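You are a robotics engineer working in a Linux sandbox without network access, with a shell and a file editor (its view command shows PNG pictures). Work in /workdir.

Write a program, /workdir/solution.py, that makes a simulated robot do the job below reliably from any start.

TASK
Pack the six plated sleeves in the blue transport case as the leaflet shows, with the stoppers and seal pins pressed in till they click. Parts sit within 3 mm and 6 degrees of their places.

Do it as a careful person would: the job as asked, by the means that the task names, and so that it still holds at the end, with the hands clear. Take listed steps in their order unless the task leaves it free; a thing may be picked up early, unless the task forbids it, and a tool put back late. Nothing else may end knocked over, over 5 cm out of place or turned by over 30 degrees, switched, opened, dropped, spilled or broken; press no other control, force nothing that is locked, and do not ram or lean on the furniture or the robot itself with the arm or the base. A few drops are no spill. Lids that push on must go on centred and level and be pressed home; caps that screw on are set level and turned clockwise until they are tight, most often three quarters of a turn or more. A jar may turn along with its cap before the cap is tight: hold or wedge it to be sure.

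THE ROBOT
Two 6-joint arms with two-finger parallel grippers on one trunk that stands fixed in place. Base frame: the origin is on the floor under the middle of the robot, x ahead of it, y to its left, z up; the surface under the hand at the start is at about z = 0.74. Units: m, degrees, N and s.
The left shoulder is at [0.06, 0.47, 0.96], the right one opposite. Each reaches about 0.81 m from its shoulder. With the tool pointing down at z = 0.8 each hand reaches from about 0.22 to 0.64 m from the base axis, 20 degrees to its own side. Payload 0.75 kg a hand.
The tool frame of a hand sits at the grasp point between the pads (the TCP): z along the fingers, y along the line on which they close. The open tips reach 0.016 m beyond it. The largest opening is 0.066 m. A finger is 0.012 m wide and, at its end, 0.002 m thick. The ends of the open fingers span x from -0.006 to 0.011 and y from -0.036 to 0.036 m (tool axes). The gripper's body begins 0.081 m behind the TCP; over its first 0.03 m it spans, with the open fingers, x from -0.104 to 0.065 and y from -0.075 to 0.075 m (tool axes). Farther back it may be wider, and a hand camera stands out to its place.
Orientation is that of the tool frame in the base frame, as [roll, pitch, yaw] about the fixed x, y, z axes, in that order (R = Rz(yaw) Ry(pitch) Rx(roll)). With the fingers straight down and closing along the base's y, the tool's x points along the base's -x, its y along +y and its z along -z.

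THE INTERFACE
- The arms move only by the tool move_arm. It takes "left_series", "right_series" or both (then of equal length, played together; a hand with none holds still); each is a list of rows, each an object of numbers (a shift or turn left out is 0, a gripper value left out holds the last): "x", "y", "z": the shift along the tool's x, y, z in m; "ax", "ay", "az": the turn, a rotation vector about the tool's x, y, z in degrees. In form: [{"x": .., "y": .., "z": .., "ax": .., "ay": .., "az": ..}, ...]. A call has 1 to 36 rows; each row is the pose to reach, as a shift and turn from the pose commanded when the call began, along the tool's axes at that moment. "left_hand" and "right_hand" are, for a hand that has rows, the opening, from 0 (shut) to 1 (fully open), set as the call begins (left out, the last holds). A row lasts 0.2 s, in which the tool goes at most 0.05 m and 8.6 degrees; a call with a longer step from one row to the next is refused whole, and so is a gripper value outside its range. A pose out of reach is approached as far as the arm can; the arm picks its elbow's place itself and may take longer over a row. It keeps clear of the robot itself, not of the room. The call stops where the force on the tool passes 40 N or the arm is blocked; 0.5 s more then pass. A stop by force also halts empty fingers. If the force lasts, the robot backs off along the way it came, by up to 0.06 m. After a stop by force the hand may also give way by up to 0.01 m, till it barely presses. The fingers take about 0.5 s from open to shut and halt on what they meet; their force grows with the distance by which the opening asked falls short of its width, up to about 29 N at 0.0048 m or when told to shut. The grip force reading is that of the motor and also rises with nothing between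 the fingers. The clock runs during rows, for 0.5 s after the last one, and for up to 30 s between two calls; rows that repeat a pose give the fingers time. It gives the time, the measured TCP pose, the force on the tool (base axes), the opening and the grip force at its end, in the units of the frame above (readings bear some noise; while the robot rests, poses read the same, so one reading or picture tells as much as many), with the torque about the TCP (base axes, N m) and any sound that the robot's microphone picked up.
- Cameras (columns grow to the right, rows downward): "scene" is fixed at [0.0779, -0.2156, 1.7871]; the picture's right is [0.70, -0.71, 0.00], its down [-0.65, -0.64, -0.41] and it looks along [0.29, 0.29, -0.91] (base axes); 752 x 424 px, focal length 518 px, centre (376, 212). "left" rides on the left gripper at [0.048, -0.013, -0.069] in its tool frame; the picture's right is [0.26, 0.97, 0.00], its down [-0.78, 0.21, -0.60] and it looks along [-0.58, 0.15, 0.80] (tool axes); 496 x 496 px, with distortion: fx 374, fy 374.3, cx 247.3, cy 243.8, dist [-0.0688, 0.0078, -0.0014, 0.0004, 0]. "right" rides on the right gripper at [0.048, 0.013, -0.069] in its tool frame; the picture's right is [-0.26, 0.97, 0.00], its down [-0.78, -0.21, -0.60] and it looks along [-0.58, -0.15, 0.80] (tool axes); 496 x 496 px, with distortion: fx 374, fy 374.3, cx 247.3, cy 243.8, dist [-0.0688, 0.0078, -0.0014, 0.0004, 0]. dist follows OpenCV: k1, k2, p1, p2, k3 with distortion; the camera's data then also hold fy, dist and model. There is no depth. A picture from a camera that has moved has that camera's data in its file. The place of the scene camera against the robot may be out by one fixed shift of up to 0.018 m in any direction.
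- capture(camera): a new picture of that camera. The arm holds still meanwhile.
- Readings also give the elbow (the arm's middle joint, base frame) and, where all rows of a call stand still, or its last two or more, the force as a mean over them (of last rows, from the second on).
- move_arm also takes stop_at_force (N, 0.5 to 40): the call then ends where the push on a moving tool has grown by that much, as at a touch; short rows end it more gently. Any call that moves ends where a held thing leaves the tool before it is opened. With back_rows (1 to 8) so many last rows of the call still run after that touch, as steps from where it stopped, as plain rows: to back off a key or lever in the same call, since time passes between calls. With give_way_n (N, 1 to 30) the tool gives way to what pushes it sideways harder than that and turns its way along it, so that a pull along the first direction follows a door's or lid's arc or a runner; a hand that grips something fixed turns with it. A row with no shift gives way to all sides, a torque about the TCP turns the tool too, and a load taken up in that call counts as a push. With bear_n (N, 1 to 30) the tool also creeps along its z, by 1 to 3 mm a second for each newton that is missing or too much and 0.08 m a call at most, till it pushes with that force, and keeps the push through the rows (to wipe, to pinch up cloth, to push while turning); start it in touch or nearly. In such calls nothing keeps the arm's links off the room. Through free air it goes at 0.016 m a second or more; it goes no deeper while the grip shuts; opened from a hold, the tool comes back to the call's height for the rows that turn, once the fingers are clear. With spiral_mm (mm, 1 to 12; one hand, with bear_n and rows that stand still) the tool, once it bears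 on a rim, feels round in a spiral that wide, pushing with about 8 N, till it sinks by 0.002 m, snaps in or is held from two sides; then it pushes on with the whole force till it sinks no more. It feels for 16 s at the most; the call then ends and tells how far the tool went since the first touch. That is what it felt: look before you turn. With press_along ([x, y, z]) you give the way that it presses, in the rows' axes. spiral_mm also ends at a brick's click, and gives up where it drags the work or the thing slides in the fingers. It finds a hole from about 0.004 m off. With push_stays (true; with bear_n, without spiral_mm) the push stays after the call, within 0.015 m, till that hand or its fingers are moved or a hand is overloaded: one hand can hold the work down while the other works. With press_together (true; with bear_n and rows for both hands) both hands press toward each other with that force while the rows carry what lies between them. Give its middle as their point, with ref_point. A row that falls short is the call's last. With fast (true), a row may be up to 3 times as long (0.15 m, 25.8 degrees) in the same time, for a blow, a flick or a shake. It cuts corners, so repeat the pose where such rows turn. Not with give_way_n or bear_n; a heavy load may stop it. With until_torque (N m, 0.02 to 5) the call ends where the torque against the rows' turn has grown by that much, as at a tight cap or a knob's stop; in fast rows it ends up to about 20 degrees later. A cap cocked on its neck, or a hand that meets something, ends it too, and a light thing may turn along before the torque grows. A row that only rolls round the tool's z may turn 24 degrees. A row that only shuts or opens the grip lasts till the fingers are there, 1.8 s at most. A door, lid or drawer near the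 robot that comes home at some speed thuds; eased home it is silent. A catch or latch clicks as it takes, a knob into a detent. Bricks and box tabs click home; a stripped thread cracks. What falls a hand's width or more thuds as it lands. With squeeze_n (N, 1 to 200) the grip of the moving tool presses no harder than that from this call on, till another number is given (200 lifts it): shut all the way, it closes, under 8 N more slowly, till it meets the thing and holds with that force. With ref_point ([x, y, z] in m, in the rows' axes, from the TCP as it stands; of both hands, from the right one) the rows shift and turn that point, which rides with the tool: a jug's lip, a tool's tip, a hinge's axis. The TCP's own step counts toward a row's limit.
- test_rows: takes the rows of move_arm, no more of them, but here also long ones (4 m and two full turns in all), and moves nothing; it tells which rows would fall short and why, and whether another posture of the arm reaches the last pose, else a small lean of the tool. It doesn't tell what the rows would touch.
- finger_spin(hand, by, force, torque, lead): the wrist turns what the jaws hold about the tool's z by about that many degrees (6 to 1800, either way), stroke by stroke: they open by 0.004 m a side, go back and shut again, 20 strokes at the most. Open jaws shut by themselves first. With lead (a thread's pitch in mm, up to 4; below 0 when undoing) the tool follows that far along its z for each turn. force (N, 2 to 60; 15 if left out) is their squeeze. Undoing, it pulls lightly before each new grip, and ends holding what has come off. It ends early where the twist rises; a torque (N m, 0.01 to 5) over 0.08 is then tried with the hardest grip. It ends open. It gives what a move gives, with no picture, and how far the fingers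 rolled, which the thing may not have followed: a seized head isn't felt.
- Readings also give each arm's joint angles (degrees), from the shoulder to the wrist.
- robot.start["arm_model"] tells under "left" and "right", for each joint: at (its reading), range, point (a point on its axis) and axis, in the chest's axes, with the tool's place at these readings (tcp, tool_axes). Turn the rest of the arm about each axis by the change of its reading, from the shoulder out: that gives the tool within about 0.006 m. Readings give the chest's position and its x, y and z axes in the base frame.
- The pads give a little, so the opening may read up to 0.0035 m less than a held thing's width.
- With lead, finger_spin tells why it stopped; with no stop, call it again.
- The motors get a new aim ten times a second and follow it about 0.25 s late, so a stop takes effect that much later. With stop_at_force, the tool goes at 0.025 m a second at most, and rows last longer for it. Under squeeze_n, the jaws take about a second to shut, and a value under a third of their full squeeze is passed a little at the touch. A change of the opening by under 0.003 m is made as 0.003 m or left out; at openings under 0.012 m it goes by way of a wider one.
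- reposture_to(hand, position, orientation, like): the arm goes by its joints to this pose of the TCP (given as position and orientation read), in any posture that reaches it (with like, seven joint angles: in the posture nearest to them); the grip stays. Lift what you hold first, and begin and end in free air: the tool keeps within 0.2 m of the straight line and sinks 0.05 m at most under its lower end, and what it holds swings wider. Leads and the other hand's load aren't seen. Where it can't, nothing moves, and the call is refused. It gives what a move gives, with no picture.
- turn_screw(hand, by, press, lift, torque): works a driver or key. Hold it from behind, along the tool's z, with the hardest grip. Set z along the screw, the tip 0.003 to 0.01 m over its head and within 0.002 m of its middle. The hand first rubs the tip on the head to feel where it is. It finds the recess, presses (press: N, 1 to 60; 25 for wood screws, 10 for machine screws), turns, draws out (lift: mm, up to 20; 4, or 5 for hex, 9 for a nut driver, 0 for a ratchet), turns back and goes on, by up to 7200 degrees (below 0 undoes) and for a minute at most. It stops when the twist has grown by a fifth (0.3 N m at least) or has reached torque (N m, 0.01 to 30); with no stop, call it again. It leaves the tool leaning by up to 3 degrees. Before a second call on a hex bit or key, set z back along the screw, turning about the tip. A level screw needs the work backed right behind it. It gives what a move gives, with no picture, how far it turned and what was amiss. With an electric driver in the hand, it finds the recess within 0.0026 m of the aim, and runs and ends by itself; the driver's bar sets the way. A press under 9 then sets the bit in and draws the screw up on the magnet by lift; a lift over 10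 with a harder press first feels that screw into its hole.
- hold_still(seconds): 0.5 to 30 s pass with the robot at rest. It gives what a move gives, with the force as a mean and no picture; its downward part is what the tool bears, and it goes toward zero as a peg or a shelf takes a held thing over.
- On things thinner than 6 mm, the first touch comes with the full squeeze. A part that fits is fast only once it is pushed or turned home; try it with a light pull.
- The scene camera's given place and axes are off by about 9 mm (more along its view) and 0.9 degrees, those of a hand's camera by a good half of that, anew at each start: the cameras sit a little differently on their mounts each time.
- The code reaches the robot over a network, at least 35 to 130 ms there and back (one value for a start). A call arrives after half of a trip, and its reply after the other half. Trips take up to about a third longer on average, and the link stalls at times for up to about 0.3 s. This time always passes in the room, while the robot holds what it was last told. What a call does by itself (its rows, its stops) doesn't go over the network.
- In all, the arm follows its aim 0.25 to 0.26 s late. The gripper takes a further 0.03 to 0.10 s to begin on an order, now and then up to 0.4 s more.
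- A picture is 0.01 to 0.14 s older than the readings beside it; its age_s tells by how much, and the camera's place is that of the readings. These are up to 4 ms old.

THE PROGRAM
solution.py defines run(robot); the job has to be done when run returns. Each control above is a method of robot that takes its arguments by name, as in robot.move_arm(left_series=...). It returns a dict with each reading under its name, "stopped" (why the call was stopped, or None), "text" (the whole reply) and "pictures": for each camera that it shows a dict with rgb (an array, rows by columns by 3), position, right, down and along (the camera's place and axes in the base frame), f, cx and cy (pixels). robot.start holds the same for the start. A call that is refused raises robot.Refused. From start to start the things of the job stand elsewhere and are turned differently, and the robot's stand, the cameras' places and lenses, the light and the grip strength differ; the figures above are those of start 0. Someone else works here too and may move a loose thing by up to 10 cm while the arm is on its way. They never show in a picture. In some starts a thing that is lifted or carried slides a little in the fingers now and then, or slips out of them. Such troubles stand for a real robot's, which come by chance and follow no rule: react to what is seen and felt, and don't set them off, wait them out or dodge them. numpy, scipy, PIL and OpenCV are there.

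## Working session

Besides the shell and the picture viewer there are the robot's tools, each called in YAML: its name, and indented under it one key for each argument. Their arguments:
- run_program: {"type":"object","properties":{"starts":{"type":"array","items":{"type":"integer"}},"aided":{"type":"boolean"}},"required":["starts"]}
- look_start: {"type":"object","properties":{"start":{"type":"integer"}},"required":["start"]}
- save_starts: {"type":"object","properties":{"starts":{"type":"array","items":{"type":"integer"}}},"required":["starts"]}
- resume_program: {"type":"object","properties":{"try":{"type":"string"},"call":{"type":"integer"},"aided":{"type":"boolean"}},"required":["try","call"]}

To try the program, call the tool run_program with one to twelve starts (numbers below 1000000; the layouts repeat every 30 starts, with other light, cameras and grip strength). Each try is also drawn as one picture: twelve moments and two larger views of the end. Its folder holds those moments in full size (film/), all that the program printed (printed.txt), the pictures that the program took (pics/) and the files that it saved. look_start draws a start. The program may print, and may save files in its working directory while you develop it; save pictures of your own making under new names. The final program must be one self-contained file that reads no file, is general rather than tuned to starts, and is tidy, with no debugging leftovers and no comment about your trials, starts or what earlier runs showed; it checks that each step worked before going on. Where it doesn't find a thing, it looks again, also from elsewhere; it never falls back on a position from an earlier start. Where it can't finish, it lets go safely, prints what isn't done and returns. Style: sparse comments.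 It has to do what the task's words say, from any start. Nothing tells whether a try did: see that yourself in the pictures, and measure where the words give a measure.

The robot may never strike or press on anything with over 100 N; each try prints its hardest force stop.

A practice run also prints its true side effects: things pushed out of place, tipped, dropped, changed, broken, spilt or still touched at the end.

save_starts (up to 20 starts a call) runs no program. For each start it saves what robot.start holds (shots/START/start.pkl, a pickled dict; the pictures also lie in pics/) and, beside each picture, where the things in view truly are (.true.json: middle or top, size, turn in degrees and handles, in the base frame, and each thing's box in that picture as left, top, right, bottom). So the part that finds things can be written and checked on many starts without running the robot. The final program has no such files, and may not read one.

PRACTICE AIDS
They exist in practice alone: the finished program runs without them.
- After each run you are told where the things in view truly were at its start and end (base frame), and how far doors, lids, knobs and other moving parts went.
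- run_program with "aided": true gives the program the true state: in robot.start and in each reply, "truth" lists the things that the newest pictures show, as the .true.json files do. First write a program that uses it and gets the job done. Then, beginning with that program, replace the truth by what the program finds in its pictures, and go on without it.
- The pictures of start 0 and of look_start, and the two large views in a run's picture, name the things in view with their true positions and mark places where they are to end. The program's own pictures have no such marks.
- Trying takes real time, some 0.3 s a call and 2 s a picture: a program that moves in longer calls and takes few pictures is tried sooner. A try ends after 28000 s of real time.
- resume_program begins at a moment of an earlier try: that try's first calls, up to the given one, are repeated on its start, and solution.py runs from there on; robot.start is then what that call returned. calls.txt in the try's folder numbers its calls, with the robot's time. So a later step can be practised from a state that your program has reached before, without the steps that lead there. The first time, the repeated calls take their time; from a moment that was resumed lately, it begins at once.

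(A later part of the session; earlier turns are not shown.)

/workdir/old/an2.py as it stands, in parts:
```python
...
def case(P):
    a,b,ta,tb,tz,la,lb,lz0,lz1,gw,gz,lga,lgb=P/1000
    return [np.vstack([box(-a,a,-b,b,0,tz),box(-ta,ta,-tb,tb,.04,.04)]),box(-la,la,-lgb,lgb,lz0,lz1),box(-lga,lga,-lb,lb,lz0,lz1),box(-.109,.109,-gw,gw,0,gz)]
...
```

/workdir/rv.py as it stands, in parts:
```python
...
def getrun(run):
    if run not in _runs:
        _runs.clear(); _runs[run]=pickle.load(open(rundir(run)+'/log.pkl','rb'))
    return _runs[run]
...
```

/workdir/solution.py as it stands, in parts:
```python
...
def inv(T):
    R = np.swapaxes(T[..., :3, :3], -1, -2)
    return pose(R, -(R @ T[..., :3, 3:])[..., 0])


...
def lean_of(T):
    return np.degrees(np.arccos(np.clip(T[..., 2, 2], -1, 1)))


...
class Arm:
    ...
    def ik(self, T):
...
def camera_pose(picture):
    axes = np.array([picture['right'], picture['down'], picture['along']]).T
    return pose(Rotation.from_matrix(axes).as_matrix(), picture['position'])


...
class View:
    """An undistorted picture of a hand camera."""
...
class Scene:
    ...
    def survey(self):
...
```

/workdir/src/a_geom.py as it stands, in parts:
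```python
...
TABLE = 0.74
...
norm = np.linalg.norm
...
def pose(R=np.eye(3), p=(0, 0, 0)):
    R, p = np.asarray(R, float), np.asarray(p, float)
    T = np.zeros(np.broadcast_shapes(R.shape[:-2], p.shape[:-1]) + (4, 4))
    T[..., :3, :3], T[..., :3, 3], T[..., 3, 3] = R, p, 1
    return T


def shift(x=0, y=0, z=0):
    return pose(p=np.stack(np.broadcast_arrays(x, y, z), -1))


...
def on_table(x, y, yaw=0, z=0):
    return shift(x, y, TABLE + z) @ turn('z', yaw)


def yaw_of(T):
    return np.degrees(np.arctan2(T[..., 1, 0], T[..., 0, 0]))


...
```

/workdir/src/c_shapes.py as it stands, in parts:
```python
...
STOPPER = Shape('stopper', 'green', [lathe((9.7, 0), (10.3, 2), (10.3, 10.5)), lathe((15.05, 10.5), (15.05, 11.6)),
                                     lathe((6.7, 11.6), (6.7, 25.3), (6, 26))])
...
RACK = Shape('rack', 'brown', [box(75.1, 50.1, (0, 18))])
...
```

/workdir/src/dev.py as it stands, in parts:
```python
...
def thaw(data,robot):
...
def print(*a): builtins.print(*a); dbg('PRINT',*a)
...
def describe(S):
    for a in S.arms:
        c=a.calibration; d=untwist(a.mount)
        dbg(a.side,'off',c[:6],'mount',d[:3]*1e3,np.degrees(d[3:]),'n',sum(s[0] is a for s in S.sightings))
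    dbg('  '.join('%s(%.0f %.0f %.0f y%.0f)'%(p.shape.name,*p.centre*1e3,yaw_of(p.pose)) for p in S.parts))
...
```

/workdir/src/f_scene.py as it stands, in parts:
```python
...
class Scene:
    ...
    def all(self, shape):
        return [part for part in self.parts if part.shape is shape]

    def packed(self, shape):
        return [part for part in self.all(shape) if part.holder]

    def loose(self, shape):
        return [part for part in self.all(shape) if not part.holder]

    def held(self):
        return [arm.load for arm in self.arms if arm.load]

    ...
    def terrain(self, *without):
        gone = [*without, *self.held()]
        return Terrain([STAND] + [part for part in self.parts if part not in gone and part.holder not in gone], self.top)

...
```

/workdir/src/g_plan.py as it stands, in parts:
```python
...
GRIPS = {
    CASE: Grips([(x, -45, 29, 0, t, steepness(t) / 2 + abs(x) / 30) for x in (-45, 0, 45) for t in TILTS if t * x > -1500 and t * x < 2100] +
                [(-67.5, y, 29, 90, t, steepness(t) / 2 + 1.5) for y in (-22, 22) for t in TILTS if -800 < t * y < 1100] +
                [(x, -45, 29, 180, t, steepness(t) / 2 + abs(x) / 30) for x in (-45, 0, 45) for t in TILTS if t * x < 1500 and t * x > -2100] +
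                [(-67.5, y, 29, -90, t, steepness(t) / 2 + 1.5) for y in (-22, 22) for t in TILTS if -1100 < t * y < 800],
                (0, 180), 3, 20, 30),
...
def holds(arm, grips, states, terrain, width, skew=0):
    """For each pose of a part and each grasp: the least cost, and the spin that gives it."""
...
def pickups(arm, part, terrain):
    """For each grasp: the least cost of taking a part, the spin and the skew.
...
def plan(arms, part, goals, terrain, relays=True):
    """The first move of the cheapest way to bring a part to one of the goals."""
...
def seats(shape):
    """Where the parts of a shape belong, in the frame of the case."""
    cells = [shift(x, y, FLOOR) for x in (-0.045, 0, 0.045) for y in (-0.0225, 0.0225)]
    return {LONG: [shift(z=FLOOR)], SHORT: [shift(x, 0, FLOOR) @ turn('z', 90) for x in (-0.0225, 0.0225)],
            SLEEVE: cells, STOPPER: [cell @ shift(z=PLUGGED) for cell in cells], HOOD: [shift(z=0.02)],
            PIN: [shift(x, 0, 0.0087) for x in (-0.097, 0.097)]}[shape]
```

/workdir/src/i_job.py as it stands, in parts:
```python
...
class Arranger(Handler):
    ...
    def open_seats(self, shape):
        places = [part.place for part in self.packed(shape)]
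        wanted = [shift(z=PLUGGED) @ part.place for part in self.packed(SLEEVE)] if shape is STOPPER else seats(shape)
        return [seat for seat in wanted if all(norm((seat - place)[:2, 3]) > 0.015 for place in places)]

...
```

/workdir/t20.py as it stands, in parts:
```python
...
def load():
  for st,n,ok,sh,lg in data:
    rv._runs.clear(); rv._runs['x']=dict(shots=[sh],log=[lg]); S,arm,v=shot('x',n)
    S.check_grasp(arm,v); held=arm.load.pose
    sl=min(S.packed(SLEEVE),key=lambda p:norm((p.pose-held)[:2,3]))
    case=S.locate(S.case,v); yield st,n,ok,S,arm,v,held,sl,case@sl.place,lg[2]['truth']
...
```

View /workdir/v/a.png

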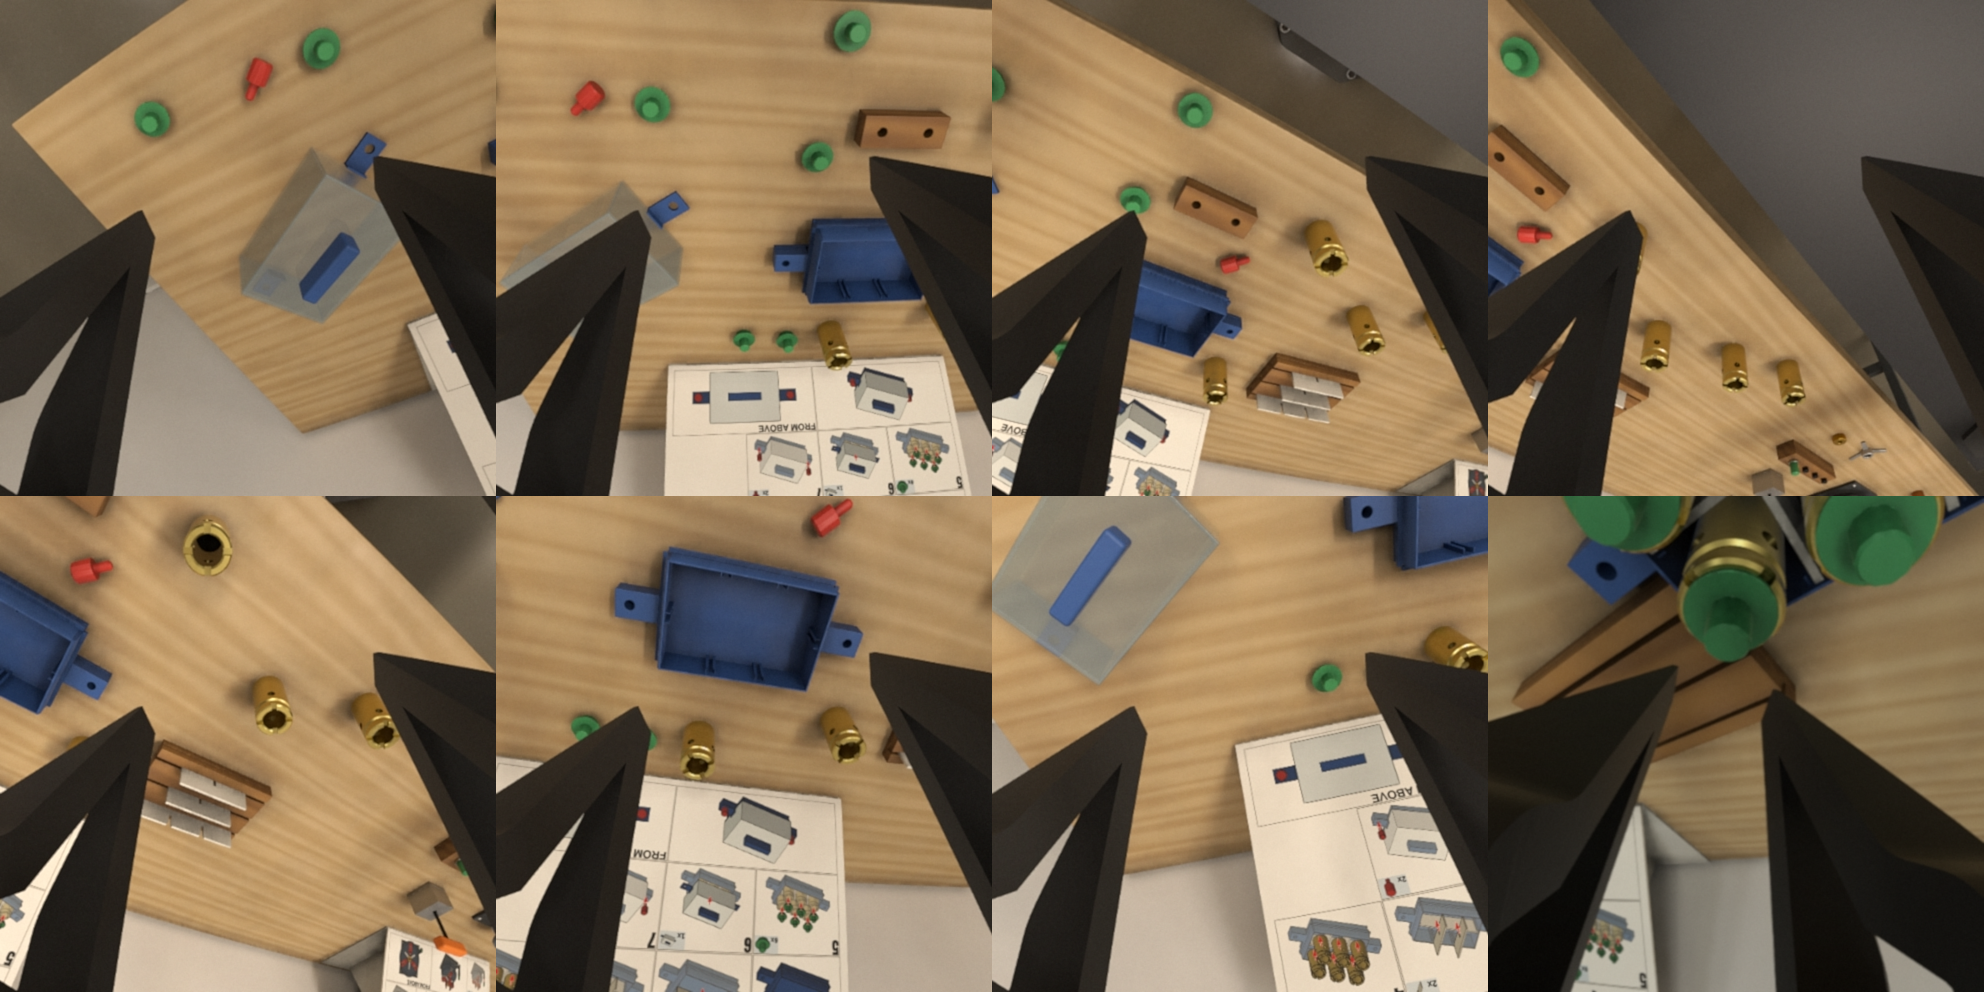

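```bash
cd /workdir; ls runs/052_start148/film; cat > t_148.py <<'E'
from rv import *
D=getrun('39_88')
last=None
for n,side,st in D['shots']:
    if st is None: continue
    S=thaw(st,None)
    if len(S.packed(STOPPER))==5 and not S.held(): break
print(n); describe(S)
print([ (p.place[:2,3]*1e3).round() for p in S.packed(STOPPER)], S.case.pose[:2,3], yaw_of(S.case.pose))
pickle.dump(st,open('st148.pkl','wb'))
E
python3 t_148.py; cat out.txt 2>/dev/null | tail -3; cat src/b_arm.py | sed -n 1,140p
```

```text
00_0s.png
01_46s.png
02_112s.png
03_168s.png
04_244s.png
05_405s.png
06_625s.png
07_952s.png
08_1122s.png
09_1314s.png
10_1620s.png
11_1866s.png
653
left off [-0.74  0.1   0.05  2.57 -1.85  4.22] mount [ 41.12  -9.32 -64.71] [-32.1  -24.23  71.97] n 15
right off [-0.91  0.02 -0.66  3.22 -0.55  2.49] mount [ 46.59  17.81 -62.34] [-26.01 -33.43 100.77] n 17
case(404 -3 760 y90)  leaflet(777 -257 872 y-1)  hood(492 -518 784 y122)  pin block(355 -218 750 y90)  sleeve(382 41 773 y10)  sleeve(382 -47 773 y-10)  sleeve(426 42 773 y10)  sleeve(427 -48 773 y40)  sleeve(381 -5 773 y40)  sleeve(427 -2 773 y-30)  stopper(382 -47 805 y-10)  stopper(381 41 805 y-70)  stopper(427 -2 805 y-30)  stopper(427 -48 805 y40)  stopper(381 -5 805 y40)  stopper(315 -594 753 y3)  seal pin(410 -164 749 y102)  seal pin(332 -501 749 y3)  rack(561 55 749 y106)  long divider(404 -4 761 y-90)  short divider(406 19 761 y-0)  short divider(406 -26 761 y-0)
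[array([-44.,  22.]), array([44., 23.]), array([  1., -23.]), array([-44., -23.]), array([-2., 23.])] [ 0.4 -0. ] 89.76517851150217

# ---------------------------------------------------------------- arms

LIMITS = np.array([[-170, 170], [-60, 70], [20, 160], [-105, 105], [7, 122], [-170, 170]], float)
STIFFNESS = np.array([1.5, 4.0, 4.0, 0.86, 1.6, 0.4])
FRICTION = np.array([0.11, 0.69, 0.28, 0.07, 0.07, 0.03])
OPENING, SHUT, STRETCHED = 0.066, 0.0008, 50


class Arm:
    """Kinematics, calibration and friction-compensated motion of one arm."""

    def __init__(self, robot, side):
        self.robot, self.side = robot, side
        self.sign = 1 if side == 'left' else -1
        model = robot.start['arm_model'][side]
        points = np.array(model['point'])
        self.shoulder = points[1] + robot.start['chest position']
        upper = points[3] - points[1]
        self.upper = norm(upper)
        self.crank = np.degrees(np.arctan2(norm(upper[:2]), upper[2])) - model['at'][1]
        self.fore, self.hand = norm(points[5] - points[3]), norm(points[5] - model['tcp'])
        self.note(robot.start)
        self.mount = inv(self.fk(self.q)) @ camera_pose(robot.start['pictures'][side])
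        self.calibrate(np.zeros(21))
        self.lag = np.array([-FRICTION, FRICTION])
        self.load, self.grasp, self.choice = None, None, None
        self.woods, self.parked, self.snaps, self.misses = [], False, 0, 0
        self.command, self.in_step = self.q + self.droop(self.q), False

    def calibrate(self, x):
        self.calibration, self.offset, self.flex = x, x[:6], x[18:]
        self.flange = twist(x[6:12])
        self.base = shift(*self.shoulder) @ twist(x[12:18]) @ shift(*-self.shoulder)

    def frames(self, q):
        q = np.moveaxis(np.asarray(q, float), -1, 0)
        f1 = shift(*self.shoulder) @ turn('z', q[0])
        f2 = f1 @ turn('y', q[1] + self.crank)
        f3 = f2 @ shift(z=self.upper) @ turn('y', q[2] - self.crank - 90)
        f4 = f3 @ shift(self.fore) @ turn('x', q[3])
        f5 = f4 @ turn('y', q[4])
        return f1, f2, f3, f4, f5, f5 @ turn('x', q[5]) @ shift(self.hand) @ turn('y', 90)

    def fk(self, q):
        return self.frames(q)[5]

    def ik(self, T):
        w = T[..., :3, 3] - self.hand * T[..., :3, 2] - self.shoulder
        r, d = norm(w[..., :2], axis=-1), norm(w, axis=-1)
        a, b = self.upper, self.fore
        bend = np.arccos(np.clip((d * d - a * a - b * b) / (2 * a * b), -1, 1))
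        rise = np.arctan2(r, w[..., 2]) - np.arctan2(b * np.sin(bend), a + b * np.cos(bend))
        q1, q2, q3 = np.degrees([np.arctan2(w[..., 1], w[..., 0]), rise, bend])
        q2, q3 = q2 - self.crank, q3 + self.crank
        W = inv(turn('z', q1) @ turn('y', q2 + q3 - 90)) @ T @ turn('y', -90)
        wrist = np.degrees([np.arctan2(W[..., 1, 0], -W[..., 2, 0]), np.arccos(np.clip(W[..., 0, 0], -1, 1)),
                            np.arctan2(W[..., 0, 1], W[..., 0, 2])])
        return np.stack([q1, q2, q3, *wrist], -1)

    def sag(self, q):
        error = np.zeros(np.shape(q)) + self.offset
        pitch = np.radians(np.cumsum(np.asarray(q)[..., [1, 2, 4]], -1))
        error[..., [1, 2, 4]] += self.flex * (np.sin(pitch) - [0.5, 0.9, 0.2])
        return error

    def tool(self, q=None):
        q = self.q if q is None else q
        return self.base @ self.fk(q + self.sag(q)) @ self.flange

    def joints(self, T):
        q = self.ik(inv(self.base) @ T @ inv(self.flange))
        return q - self.sag(q - self.offset)

    def climb(self, T, heights):
        """Joint angles up from a pose, drawn towards the shoulder where the arm would stretch too far."""
        T, full = shift(z=heights) @ T, self.upper + self.fore
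        wrist = T[:, :3, 3] - self.hand * T[:, :3, 2] - self.shoulder
        span = np.clip(norm(wrist[0]), 0.955 * full, 0.996 * full)
        excess = np.maximum(1 - np.sqrt(np.maximum(span ** 2 - wrist[:, 2] ** 2, 0)) / norm(wrist[:, :2], axis=1), 0)
        return np.clip(self.joints(shift(-wrist[:, 0] * excess, -wrist[:, 1] * excess) @ T), *LIMITS.T)

    def jacobian(self, q, point):
        """Motion of a point of the tool, in m and rad per rad."""
        frames = self.frames(q)
        axes = np.array([f[:3, k] for f, k in zip(frames, (2, 1, 1, 0, 1, 2))])
        at = apply(frames[5], point)
        return np.vstack([np.cross(axes, at - np.array([f[:3, 3] for f in frames])).T, axes.T])

    @staticmethod
    def slack(q):
        return np.minimum(q - LIMITS[:, 0], LIMITS[:, 1] - q).min(-1)

    def headroom(self, T):
        """How far the wrist keeps off the robot's own stand."""
        wrist = apply(T, [0, 0, -self.hand])
        return wrist[..., 2] - 0.915 + np.maximum(wrist[..., 0] - 0.19, 0)

    def note(self, reply):
        get = lambda name: reply[f'{self.side}_{name}']
        R = Rotation.from_euler('xyz', get('orientation'), degrees=True).as_matrix()
        self.q = self.ik(pose(R, get('position')))
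        self.width, self.force, self.reading = get('grip_width'), np.array(get('ft_force')), list(get('joint angles'))
        self.cramped = any(words in reply.get('text', '') for words in ('leant on', "robot's body"))

    def droop(self, q):
        """The lead that the joints need to bear the arm and its load."""
        weight = self.load.shape.weight if self.load else 0
        own = np.array([0, -0.41 - 1.2 * np.sin(np.radians(q[1] + self.crank)), -0.44, 0, -0.09, -0.12])
        return own + weight * self.jacobian(q, (0, 0, 0))[2] / STIFFNESS

    def sync(self):
        """Gives the controller an absolute aim, so that its relative rows are known exactly."""
        T = self.fk(self.command)
        try:
            reply = self.robot.reposture_to(hand=self.side, position=T[:3, 3].tolist(), like=self.reading,
                                            orientation=Rotation.from_matrix(T[:3, :3]).as_euler('xyz', degrees=True).tolist())
        except self.robot.Refused:
            return
        self.note(reply)
        self.in_step = not reply['stopped']

    def send(self, commands, width=None, **options):
        """Plays commanded joint angles as rows; tells whether all of them ran."""
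        rows, last = [], self.command
        for q in commands:
            fine = self.fk(np.linspace(last, q, 9))
            step = 8 * norm(untwist(inv(fine[:-1]) @ fine[1:]).reshape(8, 2, 3), axis=2).max(0)
            # In a stretched arm, the friction of a quick shoulder reads as a blow.
            pace = [12, 0.5 if min(q[2], last[2]) < STRETCHED - 1 else 12, 12, 12, 12, 12]
            n = int(max(step[0] / 0.046, np.degrees(step[1]) / 8, max(abs(q - last) / pace))) + 1
            rows += list(np.linspace(last, q, n + 1)[1:])
            last = q
        if width is not None:
            options[f'{self.side}_hand'] = float(np.clip(width / OPENING, 0, 1))
        while rows:
            steps = untwist(inv(self.fk(self.command)) @ self.fk(rows[:36]))
            steps[:, 3:] = np.degrees(steps[:, 3:])
            n = max(1, int(np.cumprod(norm(steps[:, 3:], axis=1) < 150).sum()))
            series = [dict(zip(('x', 'y', 'z', 'ax', 'ay', 'az'), s.tolist())) for s in steps[:n]]
```

View /workdir/runs/052_start148/film.png

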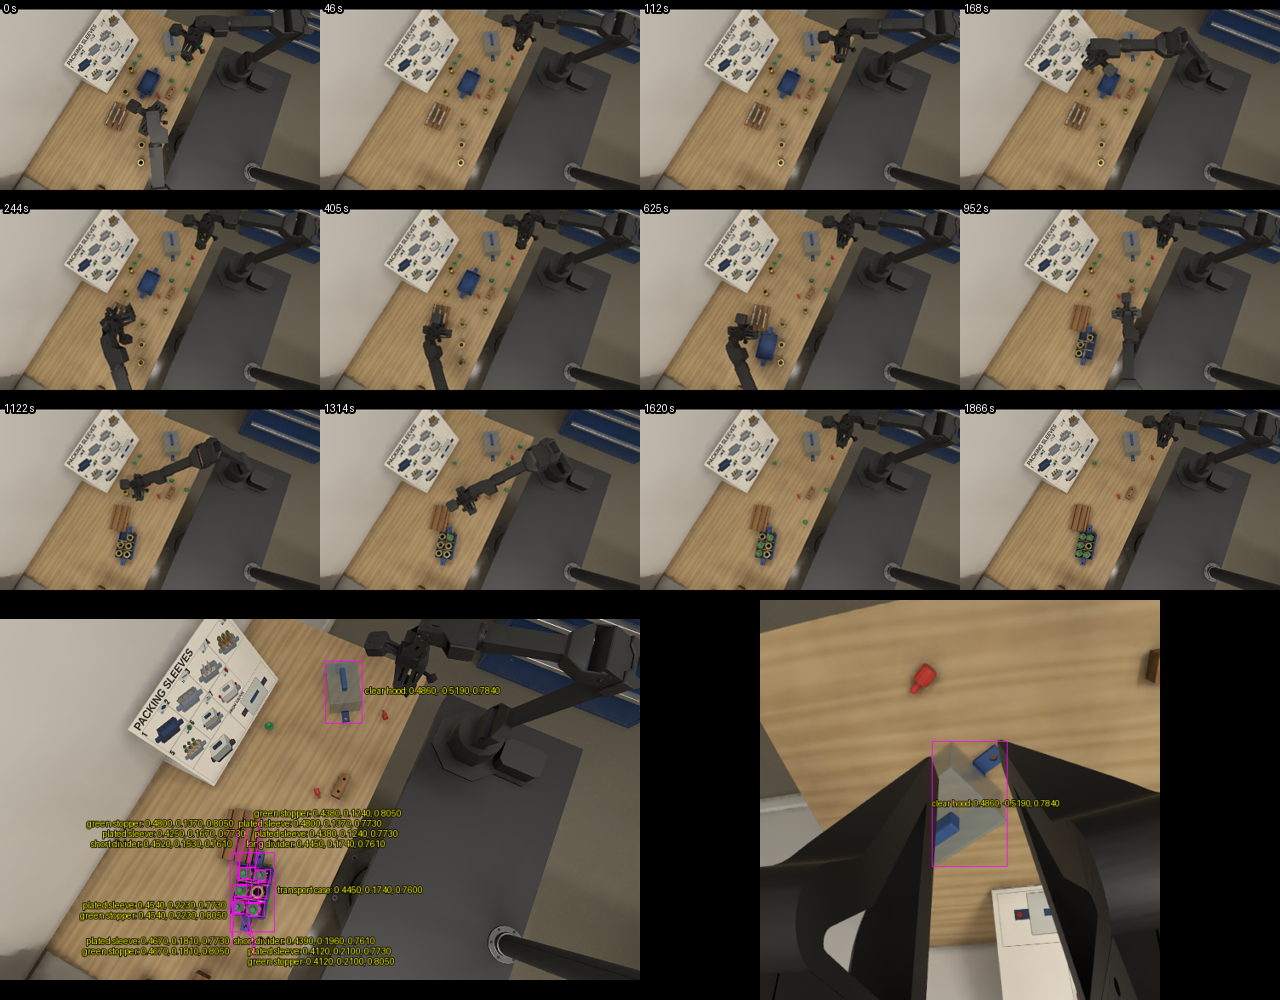

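```bash
cd /workdir; cat > t_148.py <<'E'
from rv import *
import time
st=pickle.load(open('st148.pkl','rb'))
def state():
    S=thaw(st,None)
    S.case.pose=on_table(.445,.174,-73)
    # open seat: near-side middle
    seats_=seats(STOPPER); open_=min(seats_,key=lambda s:norm((S.case.pose@s)[:2,3]-[.425,.167]))
    rest=[s for s in seats_ if s is not open_]
    for p,s in zip(S.packed(STOPPER),rest): p.place=s
    p=S.loose(STOPPER)[0]; p.pose=on_table(.64,-.36)@shift(z=p.pose[2,3]-TABLE)
    return S,p
S,p=state()
print(S.all(RACK)[0].centre)
goals=[S.case.pose@s for s in S.open_seats(STOPPER)]; print([g[:3,3] for g in goals])
t=S.terrain(p); G=GRIPS[STOPPER]
for arm in S.arms:
    c,_=holds(arm,G,goals,t,G.loose); print(arm.side,'goal',c)
    c,_,_=pickups(arm,p,t); print(arm.side,'pick',c)
t0=time.time(); m=plan(S.arms,p,goals,t); print(m and (m.arm.side,m.cost,m.goal,m.target[:2,3]),time.time()-t0)
print('top frac',S.top.mean())
E
python3 t_148.py; cat src/c_shapes.py | sed -n 1,113p
```

```text
[0.56 0.05 0.75]
[array([0.42, 0.17, 0.79])]
left goal [[2.09 1.03 0.97 0.92 0.81 0.75 0.7  0.65 0.6  0.53 0.5  0.5  0.5  0.5  0.5  0.52 0.82 1.18 1.42 1.51 1.59 1.64 1.68 2.73 2.78 2.86 2.9   inf  inf  inf  inf  inf  inf]]
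left pick [inf inf inf inf inf inf inf inf inf inf inf inf inf inf inf inf inf inf inf inf inf inf inf inf inf inf inf inf inf inf inf inf inf]
right goal [[4.91 3.73 4.58 6.99  inf  inf  inf  inf  inf  inf  inf  inf  inf  inf  inf  inf  inf  inf  inf 5.77 4.1  3.39 3.1  4.14 4.42 4.83 4.93  inf  inf  inf  inf  inf  inf]]
right pick [ inf  inf 1.09 0.96 0.87 0.84 0.85 0.97 1.11 1.56 2.47 4.1  1.89 0.66 0.21 0.03 0.02 0.32 0.65 0.94 1.2  1.35 1.49 1.63 1.78 1.93 2.14  inf  inf  inf  inf  inf  inf]
('right', np.float64(7.79186957148474), None, array([0.33, 0.04])) 0.6354246139526367
top frac 0.6732142857142858


# ---------------------------------------------------------------- shapes (given in mm)

def box(x, y, z):
    """Corners of a box; a single number is a half-width."""
    return np.array(grid(*[(-a, a) if np.isscalar(a) else a for a in (x, y, z)]), float).T


def lathe(*profile, sides=40):
    a = (np.arange(sides) + 0.5) * 2 * np.pi / sides
    return np.vstack([np.c_[r * np.cos(a), r * np.sin(a), np.full(sides, z)] for r, z in profile])


def rounded(x, y, z, radius):
    ball = lathe(*[(radius * np.cos(a), radius * np.sin(a)) for a in np.radians((-75, -45, -15, 15, 45, 75))], sides=12)
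    return np.where(ball > 0, [x, y, z[1]], [-x, -y, z[0]]) + ball - radius * np.sign(ball)


def mirrored(solid, axis):
    return [solid, solid * np.where(np.arange(3) == axis, -1, 1)]


class Shape:
    """Convex solids: those that show the shape's colour, and plain ones that only hide and collide."""

    def __init__(self, name, colour, solids, plain=(), weight=0):
        self.name, self.colour, self.weight = name, colour, weight
        self.solids, self.plain = [s * MM for s in solids], [s * MM for s in plain]
        self.planes = [np.unique(ConvexHull(s).equations.round(6), axis=0) for s in self.solids + self.plain]
        self.corners = np.vstack(self.solids + self.plain)
        self.centre = (self.corners.min(0) + self.corners.max(0)) / 2
        self.radius = norm(self.corners - self.centre, axis=1).max()
        self.rests, self.falls, self.perches = [], [], []


class Part:
    """A thing at a place: on its own in the base frame, or packed and then in the frame of its holder."""

    patches, failures, merit, makeshift = None, 0, 0, None

    def __init__(self, shape, place, holder=None):
        self.shape, self.place, self.holder = shape, place, holder

    @property
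    def grips(self):
        return self.makeshift or GRIPS[self.shape]

    @property
    def pose(self):
        return self.holder.pose @ self.place if self.holder else self.place

    @pose.setter
    def pose(self, where):
        self.place = inv(self.holder.pose) @ where if self.holder else where

    @property
    def centre(self):
        return apply(self.pose, self.shape.centre)

    @property
    def fallen(self):
        return all(abs(lean_of(self.pose) - lean_of(rest)) > 30 for rest in self.shape.rests[:1])


def finger_solids(width):
    blade = np.vstack([box((-1.4, 8.8), (0, 1.7), (16,)), box((-21.3, 20.7), (5.7, 26.2), (-40.5,))])
    knuckle = lathe((9.5, 7), (9.5, 26), sides=20)[:, [0, 2, 1]] + [19.5, 0, -51]
    root = box((-26, 22), (6.5, 27), (-62, -41))
    return [s for solid in (blade, knuckle, root) for s in mirrored(solid * MM + [0, width * 0.505, 0], 1)]


CASE = Shape('case', 'blue', [
    box(68.7, 46.2, (0, 3)),
    *mirrored(np.vstack([box((66, 69), 44.6, (0, 34.8)), box((66, 67.15), 44.5, (40,))]), 0),
    *mirrored(np.vstack([box(66.9, (43.5, 46.4), (0, 34.8)), box(66.9, (43.5, 44.5), (40,))]), 1),
    *mirrored(box((66, 68.7), 46.2, (0, 20)), 0),
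    *mirrored(box((68, 73), 46.45, (16.7, 19.7)), 0), *mirrored(box(69, (46, 50.6), (16.7, 19.7)), 1),
    *mirrored(box((68, 109), 11.6, (0, 20)), 0)], weight=2)
LONG = Shape('long divider', 'white', [
    *mirrored(np.vstack([box((24.5, 65.5), 1.5, (0, 31)), box((26.4, 65.5), 1.5, (34,))]), 0),
    np.vstack([box(20.5, 1.5, (0, 31)), box(18.6, 1.5, (34,))]), box(65.5, 1.5, (0, 17))])
SHORT = Shape('short divider', 'white', [
    *mirrored(np.vstack([box((2, 43), 1.5, (3, 34)), box((3.9, 43), 1.5, (0,))]), 0), box(43, 1.5, (17, 34))])
SLEEVE = Shape('sleeve', 'gold', [lathe((16.3, 0), (17.05, 0.7), (17.05, 57.4), (16.4, 58))], weight=1.4)
BORE = Shape('bore', 'dark', [lathe((11, 56.9), (11, 57))])
STOPPER = Shape('stopper', 'green', [lathe((9.7, 0), (10.3, 2), (10.3, 10.5)), lathe((15.05, 10.5), (15.05, 11.6)),
                                     lathe((6.7, 11.6), (6.7, 25.3), (6, 26))])
HOOD = Shape('hood', 'blue', [rounded(35, 8, (64, 88), 3), *mirrored(box((73, 109.3), 11.6, (0, 3.7)), 0),
                              *mirrored(box((73, 75), 11.6, (0, 18)), 0)], [box(73.2, 50.3, (0, 64.5))], weight=1.6)
CLOSED = Shape('case', 'blue', [s / MM for s in CASE.solids] + [s / MM + [0, 0, 20] for s in HOOD.solids], [HOOD.plain[0] / MM + [0, 0, 20]])
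PIN = Shape('seal pin', 'red', [lathe((8.95, 15), (8.95, 31.4), (7, 33.1), sides=12), lathe((2.2, 0), (3.9, 1.8), (3.9, 15))])
RACK = Shape('rack', 'brown', [box(75.1, 50.1, (0, 18))])
BLOCK = Shape('pin block', 'brown', [box(40, 15, (0, 20))])
LEAFLET = Shape('leaflet', 'white', [np.vstack([box((0, 130), 210, (0,)), box((115, 130), 210, (265,))])])

DIVIDERS = LONG, SHORT
SMALL = SLEEVE, STOPPER, PIN
ORDER = LONG, SHORT, SLEEVE, STOPPER, HOOD, PIN


def resting(shape, *turns, yaws=(0,)):
    """Poses in which a shape stands on z = 0."""
    return [turn('z', yaw) @ shift(z=-apply(T, shape.corners)[:, 2].min()) @ T for T in turns for yaw in yaws]


UPRIGHT, ON_SIDE, UPSIDE_DOWN = turn('y', (0, 90, 180))
for kind in (CASE, CLOSED, HOOD, RACK, BLOCK):
    kind.rests = resting(kind, UPRIGHT, yaws=range(0, 180, 10))
SLEEVE.rests, SLEEVE.falls = resting(SLEEVE, UPRIGHT), resting(SLEEVE, ON_SIDE, yaws=range(0, 360, 20))
SLEEVE.perches = [shift(z=z) @ rest for z in (0, 0.02, 0.038) for rest in resting(SLEEVE, *turn('y', (25, 48, 70, 90)), yaws=range(0, 360, 30))]
STOPPER.rests, STOPPER.falls = resting(STOPPER, UPRIGHT), resting(STOPPER, *turn('y', (62, 121.4)), yaws=range(0, 360, 30))
PIN.rests, PIN.falls = resting(PIN, ON_SIDE, yaws=range(0, 360, 20)), resting(PIN, UPSIDE_DOWN)
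```

```bash
cd /workdir; cat t_mount3.py | head -40; ls shots | tr '\n' ' '; sed -n 1,75p src/d_vision.py
```

```text
import sys,pickle,numpy as np
import solution as N
rows=[]
for n in [142]+list(range(200,260)):
    class R: start=pickle.load(open('shots/%d/start.pkl'%n,'rb'))
    for side in ('left','right'):
        arm=N.Arm(R,side); m0=arm.mount.copy(); v=N.View(arm,R.start['pictures'][side],True)
        if not arm.woods: print(n,side,'no wood'); continue
        ok=N.find_mount(arm,[(v,arm.width)]); m=arm.mount[:3,3]*1e3
        rows.append((n,side,ok,m,np.linalg.norm(m-m0[:3,3]*1e3),np.array(arm.woods[0]),(v.image.max(2)>250).mean()))
f=lambda r:'%d %s ok=%d mount %s off %.1f wood %s sat %.2f'%(r[0],r[1],r[2],r[3].round(0),r[4],r[5].round(2),r[6])
print('not ok',[f(r) for r in rows if not r[2]])
for name,key in (('offset',lambda r:-r[4]),('small x',lambda r:r[3][0]),('near z',lambda r:-r[3][2]),('dark',lambda r:r[5][2]),('bright',lambda r:-r[5][2]),('u lo',lambda r:r[5][0]),('u hi',lambda r:-r[5][0]),('v lo',lambda r:r[5][1]),('v hi',lambda r:-r[5][1])):
    print(name); [print('  ',f(r)) for r in sorted(rows,key=key)[:4 if name in('offset','small x') else 2]]
0 1 10 11 12 13 14 142 15 16 17 18 19 2 20 200 201 202 203 204 205 206 207 208 209 21 210 211 212 213 214 215 216 217 218 219 22 220 221 222 223 224 225 226 227 228 229 23 230 231 232 233 234 235 236 237 238 239 24 240 241 242 243 244 245 246 247 248 249 25 250 251 252 253 254 255 256 257 258 259 26 27 28 29 3 4 5 6 7 8 9 

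# ---------------------------------------------------------------- pictures

COLOURS = {
    'blue': lambda u, v, light: (v - 0.5 * u - np.clip(0.4 + 0.6 * light, 0.53, 0.66)) / 0.15,
    'green': lambda u, v, light: np.minimum(-u - 0.36, 0.35 - v) / 0.15,
    'red': lambda u, v, light: (u - 0.45) / 0.15,
    'gold': lambda u, v, light: np.minimum(-v - 1.6 * u - 0.13, u + 0.3) / 0.08,
    'brown': lambda u, v, light: np.min([u - 0.055, 0.4 - u, (v + 1.6 * u + 0.1) / 2], 0) / 0.035,
    'wood': lambda u, v, light: np.minimum(0.16 - np.hypot(u, v), (light - 0.55) / 2) / 0.05,
    'black': lambda u, v, light: (0.6 - light) / 0.1,
    'dark': lambda u, v, light: (0.33 - light) / 0.1,
    'white': lambda u, v, light: np.min([v - 0.11, 0.66 - v + 0.5 * u, 0.05 - u, (light - 0.42) / 2], 0) / 0.07,
}
BORDER, GLARE = 14, 215


def sample(image, uv):
    uv = uv.astype(np.float32)
    return cv2.remap(image, uv[..., 0], uv[..., 1], cv2.INTER_LINEAR)


def chroma(rgb):
    logs = np.log(np.maximum(rgb, 0) + 4)
    return logs[..., 0] - logs[..., 1], logs[..., 2] - logs[..., 1]


def wood_colour(image):
    """Chroma and brightness of the table top in a picture that shows much of it."""
    pixels = image[::3, ::3].reshape(-1, 3)
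    pixels = pixels[pixels.max(1) > 60]
    uv = np.array(chroma(pixels)).T
    counts, us, vs = np.histogram2d(*uv.T, (18, 22), [[-0.02, 0.34], [-0.58, -0.14]])
    i, j = np.unravel_index(cv2.GaussianBlur(counts, (0, 0), 1).argmax(), counts.shape)
    near = norm(uv - [us[i] + 0.01, vs[j] + 0.01], axis=1) < 0.06
    return np.r_[np.median(uv[near], 0), np.median(pixels[near, 1])] if near.sum() > 1500 else None


class View:
    """An undistorted picture of a hand camera."""

    def __init__(self, arm, picture, of_fingers=False):
        self.arm, self.q = arm, arm.q
        self.focal = np.array([picture['f'], picture['fy']])
        self.middle = np.array([picture['cx'], picture['cy']]) + BORDER
        K = np.array([[picture['f'], 0, picture['cx']], [0, picture['fy'], picture['cy']], [0, 0, 1]])
        rows, columns = picture['rgb'].shape[:2]
        mx, my = cv2.initUndistortRectifyMap(K, np.array(picture['dist'], float), None, K + np.outer([BORDER, BORDER, 0], [0, 0, 1]),
                                             (columns + 2 * BORDER, rows + 2 * BORDER), cv2.CV_32FC1)
        self.image = cv2.GaussianBlur(cv2.remap(picture['rgb'], mx, my, cv2.INTER_CUBIC).astype(np.float32), (0, 0), 0.7)
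        self.free = ((mx > 1) & (my > 1) & (mx < columns - 2) & (my < rows - 2)).astype(np.float32)
        if not of_fingers:
            self.free[cv2.dilate(self.paint(finger_solids(arm.width), inv(arm.mount)), np.ones((9, 9))) > 0] = 0
        wood = wood_colour(self.image)
        if wood is not None:
            arm.woods.append(wood)
        self.update()

    def update(self):
        self.pose = self.arm.tool(self.q) @ self.arm.mount
        self.from_world = inv(self.pose)

    def pixels(self, C):
        return C[..., :2] / np.maximum(C[..., 2:], 1e-3) * self.focal + self.middle

    def ground(self, uv, z):
        ray = self.pose[:3, :3] @ np.r_[(uv - self.middle) / self.focal, 1]
        return self.pose[:3, 3] + ray * (z - self.pose[2, 3]) / min(ray[2], -0.05)

    def paint(self, solids, T, scale=1):
        mask = np.zeros(self.free[::scale, ::scale].shape, np.uint8)
        for solid in solids:
            uv = np.clip(self.pixels(apply(T, solid)) / scale, -2e4, 2e4)
            cv2.fillConvexPoly(mask, cv2.convexHull(np.round(uv * 16).astype(np.int32)), 1, shift=4)
```

save_starts:
  starts: [148]

```text
shots/148: start.pkl, pics/000_scene.true.json, pics/000_right.true.json, pics/000_left.true.json
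```

```bash
cd /workdir; cat > replay.py <<'E'
import sys,pickle,json,glob,cv2,numpy as np,time
import solution as N
from solution import *
np.set_printoptions(precision=3,suppress=True,linewidth=200)
run,start=sys.argv[1],sys.argv[2]
files=[f for f in sorted(glob.glob(f'runs/{run}_start{start}/pics/*.json'),key=lambda f:int(f.split('/')[-1].split('_')[0])) if '/000_' not in f]
class R: start=pickle.load(open(f'shots/{start}/start.pkl','rb')); Refused=KeyError
class P(Packer):
    def travel(s,arm,T,width=None):
        if width is not None: arm.width=width
    def park(s,arm): pass
    def tour(s,arm,part,count,d):
        for _ in range(count):
            if arm.side not in files[0]: return
            yield s.see(arm)
    def see(s,arm,of_fingers=False):
        f=files.pop(0); assert arm.side in f,f
        p=json.load(open(f)); p['rgb']=cv2.imread(f[:-4]+'png')[...,::-1].copy()
        arm.q=arm.ik(camera_pose(p)@inv(arm.m0)); return View(arm,p,of_fingers)
    def take_stock(s,views): s.views=views; return super().take_stock(views)
S=P(R)
for a in S.arms: a.m0=a.mount.copy()
t=time.time(); S.survey(); print(time.time()-t,files[0])
for p in S.parts: print(p.shape.name,p.centre,'yaw %.0f lean %.0f'%(yaw_of(p.pose),lean_of(p.pose)),p.merit)
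print('top',S.top.mean())
for a in S.arms: print(a.calibration[:6]); a.robot=None
pickle.dump(dict(parts=[(p.shape.name,p.pose) for p in S.parts],top=S.top,cal=[(a.calibration,a.mount) for a in S.arms]),open('rep.pkl','wb'))
cv2.imwrite('v/a.png',cv2.resize(S.top.astype(np.uint8)*255,None,fx=2,fy=2))
E
timeout 200 python3 replay.py 052 148
```

```text
20.895139932632446 runs/052_start148/pics/155_left.json
case [ 0.507 -0.218  0.76 ] yaw 90 lean 0 0
leaflet [ 0.777 -0.261  0.873] yaw -1 lean 0 0
hood [ 0.492 -0.518  0.784] yaw 122 lean 0 64.0
rack [0.581 0.053 0.749] yaw 94 lean 0 74.5
pin block [ 0.356 -0.217  0.75 ] yaw 90 lean 0 107.0
sleeve [0.419 0.032 0.768] yaw -13 lean 0 86.0
sleeve [0.371 0.135 0.768] yaw -9 lean 0 70.0
sleeve [0.331 0.219 0.769] yaw -3 lean 0 68.5
sleeve [ 0.335 -0.099  0.769] yaw 10 lean 0 66.5
sleeve [ 0.599 -0.094  0.769] yaw 4 lean 0 47.0
sleeve [ 0.642 -0.239  0.769] yaw 2 lean 0 46.0
stopper [ 0.277 -0.279  0.753] yaw 7 lean 0 46.5
stopper [ 0.336 -0.443  0.753] yaw -0 lean 0 37.5
stopper [ 0.647 -0.358  0.753] yaw -4 lean 0 34.0
stopper [ 0.384 -0.294  0.753] yaw -3 lean 0 32.0
stopper [ 0.315 -0.593  0.753] yaw 1 lean 0 14.0
stopper [ 0.652 -0.297  0.752] yaw -123 lean 121 10.5
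seal pin [ 0.41  -0.164  0.749] yaw 126 lean 90 62.5
seal pin [ 0.333 -0.501  0.749] yaw 34 lean 90 29.0
long divider [0.618 0.055 0.765] yaw -86 lean 0 0
short divider [0.547 0.051 0.765] yaw -86 lean 1 0
short divider [0.582 0.053 0.765] yaw -86 lean 0 0
top 0.6727285714285715
[-0.793 -0.366  0.207  2.549 -1.869  4.26 ]
[-0.964 -0.123 -0.63   3.244 -0.579  2.16 ]
```

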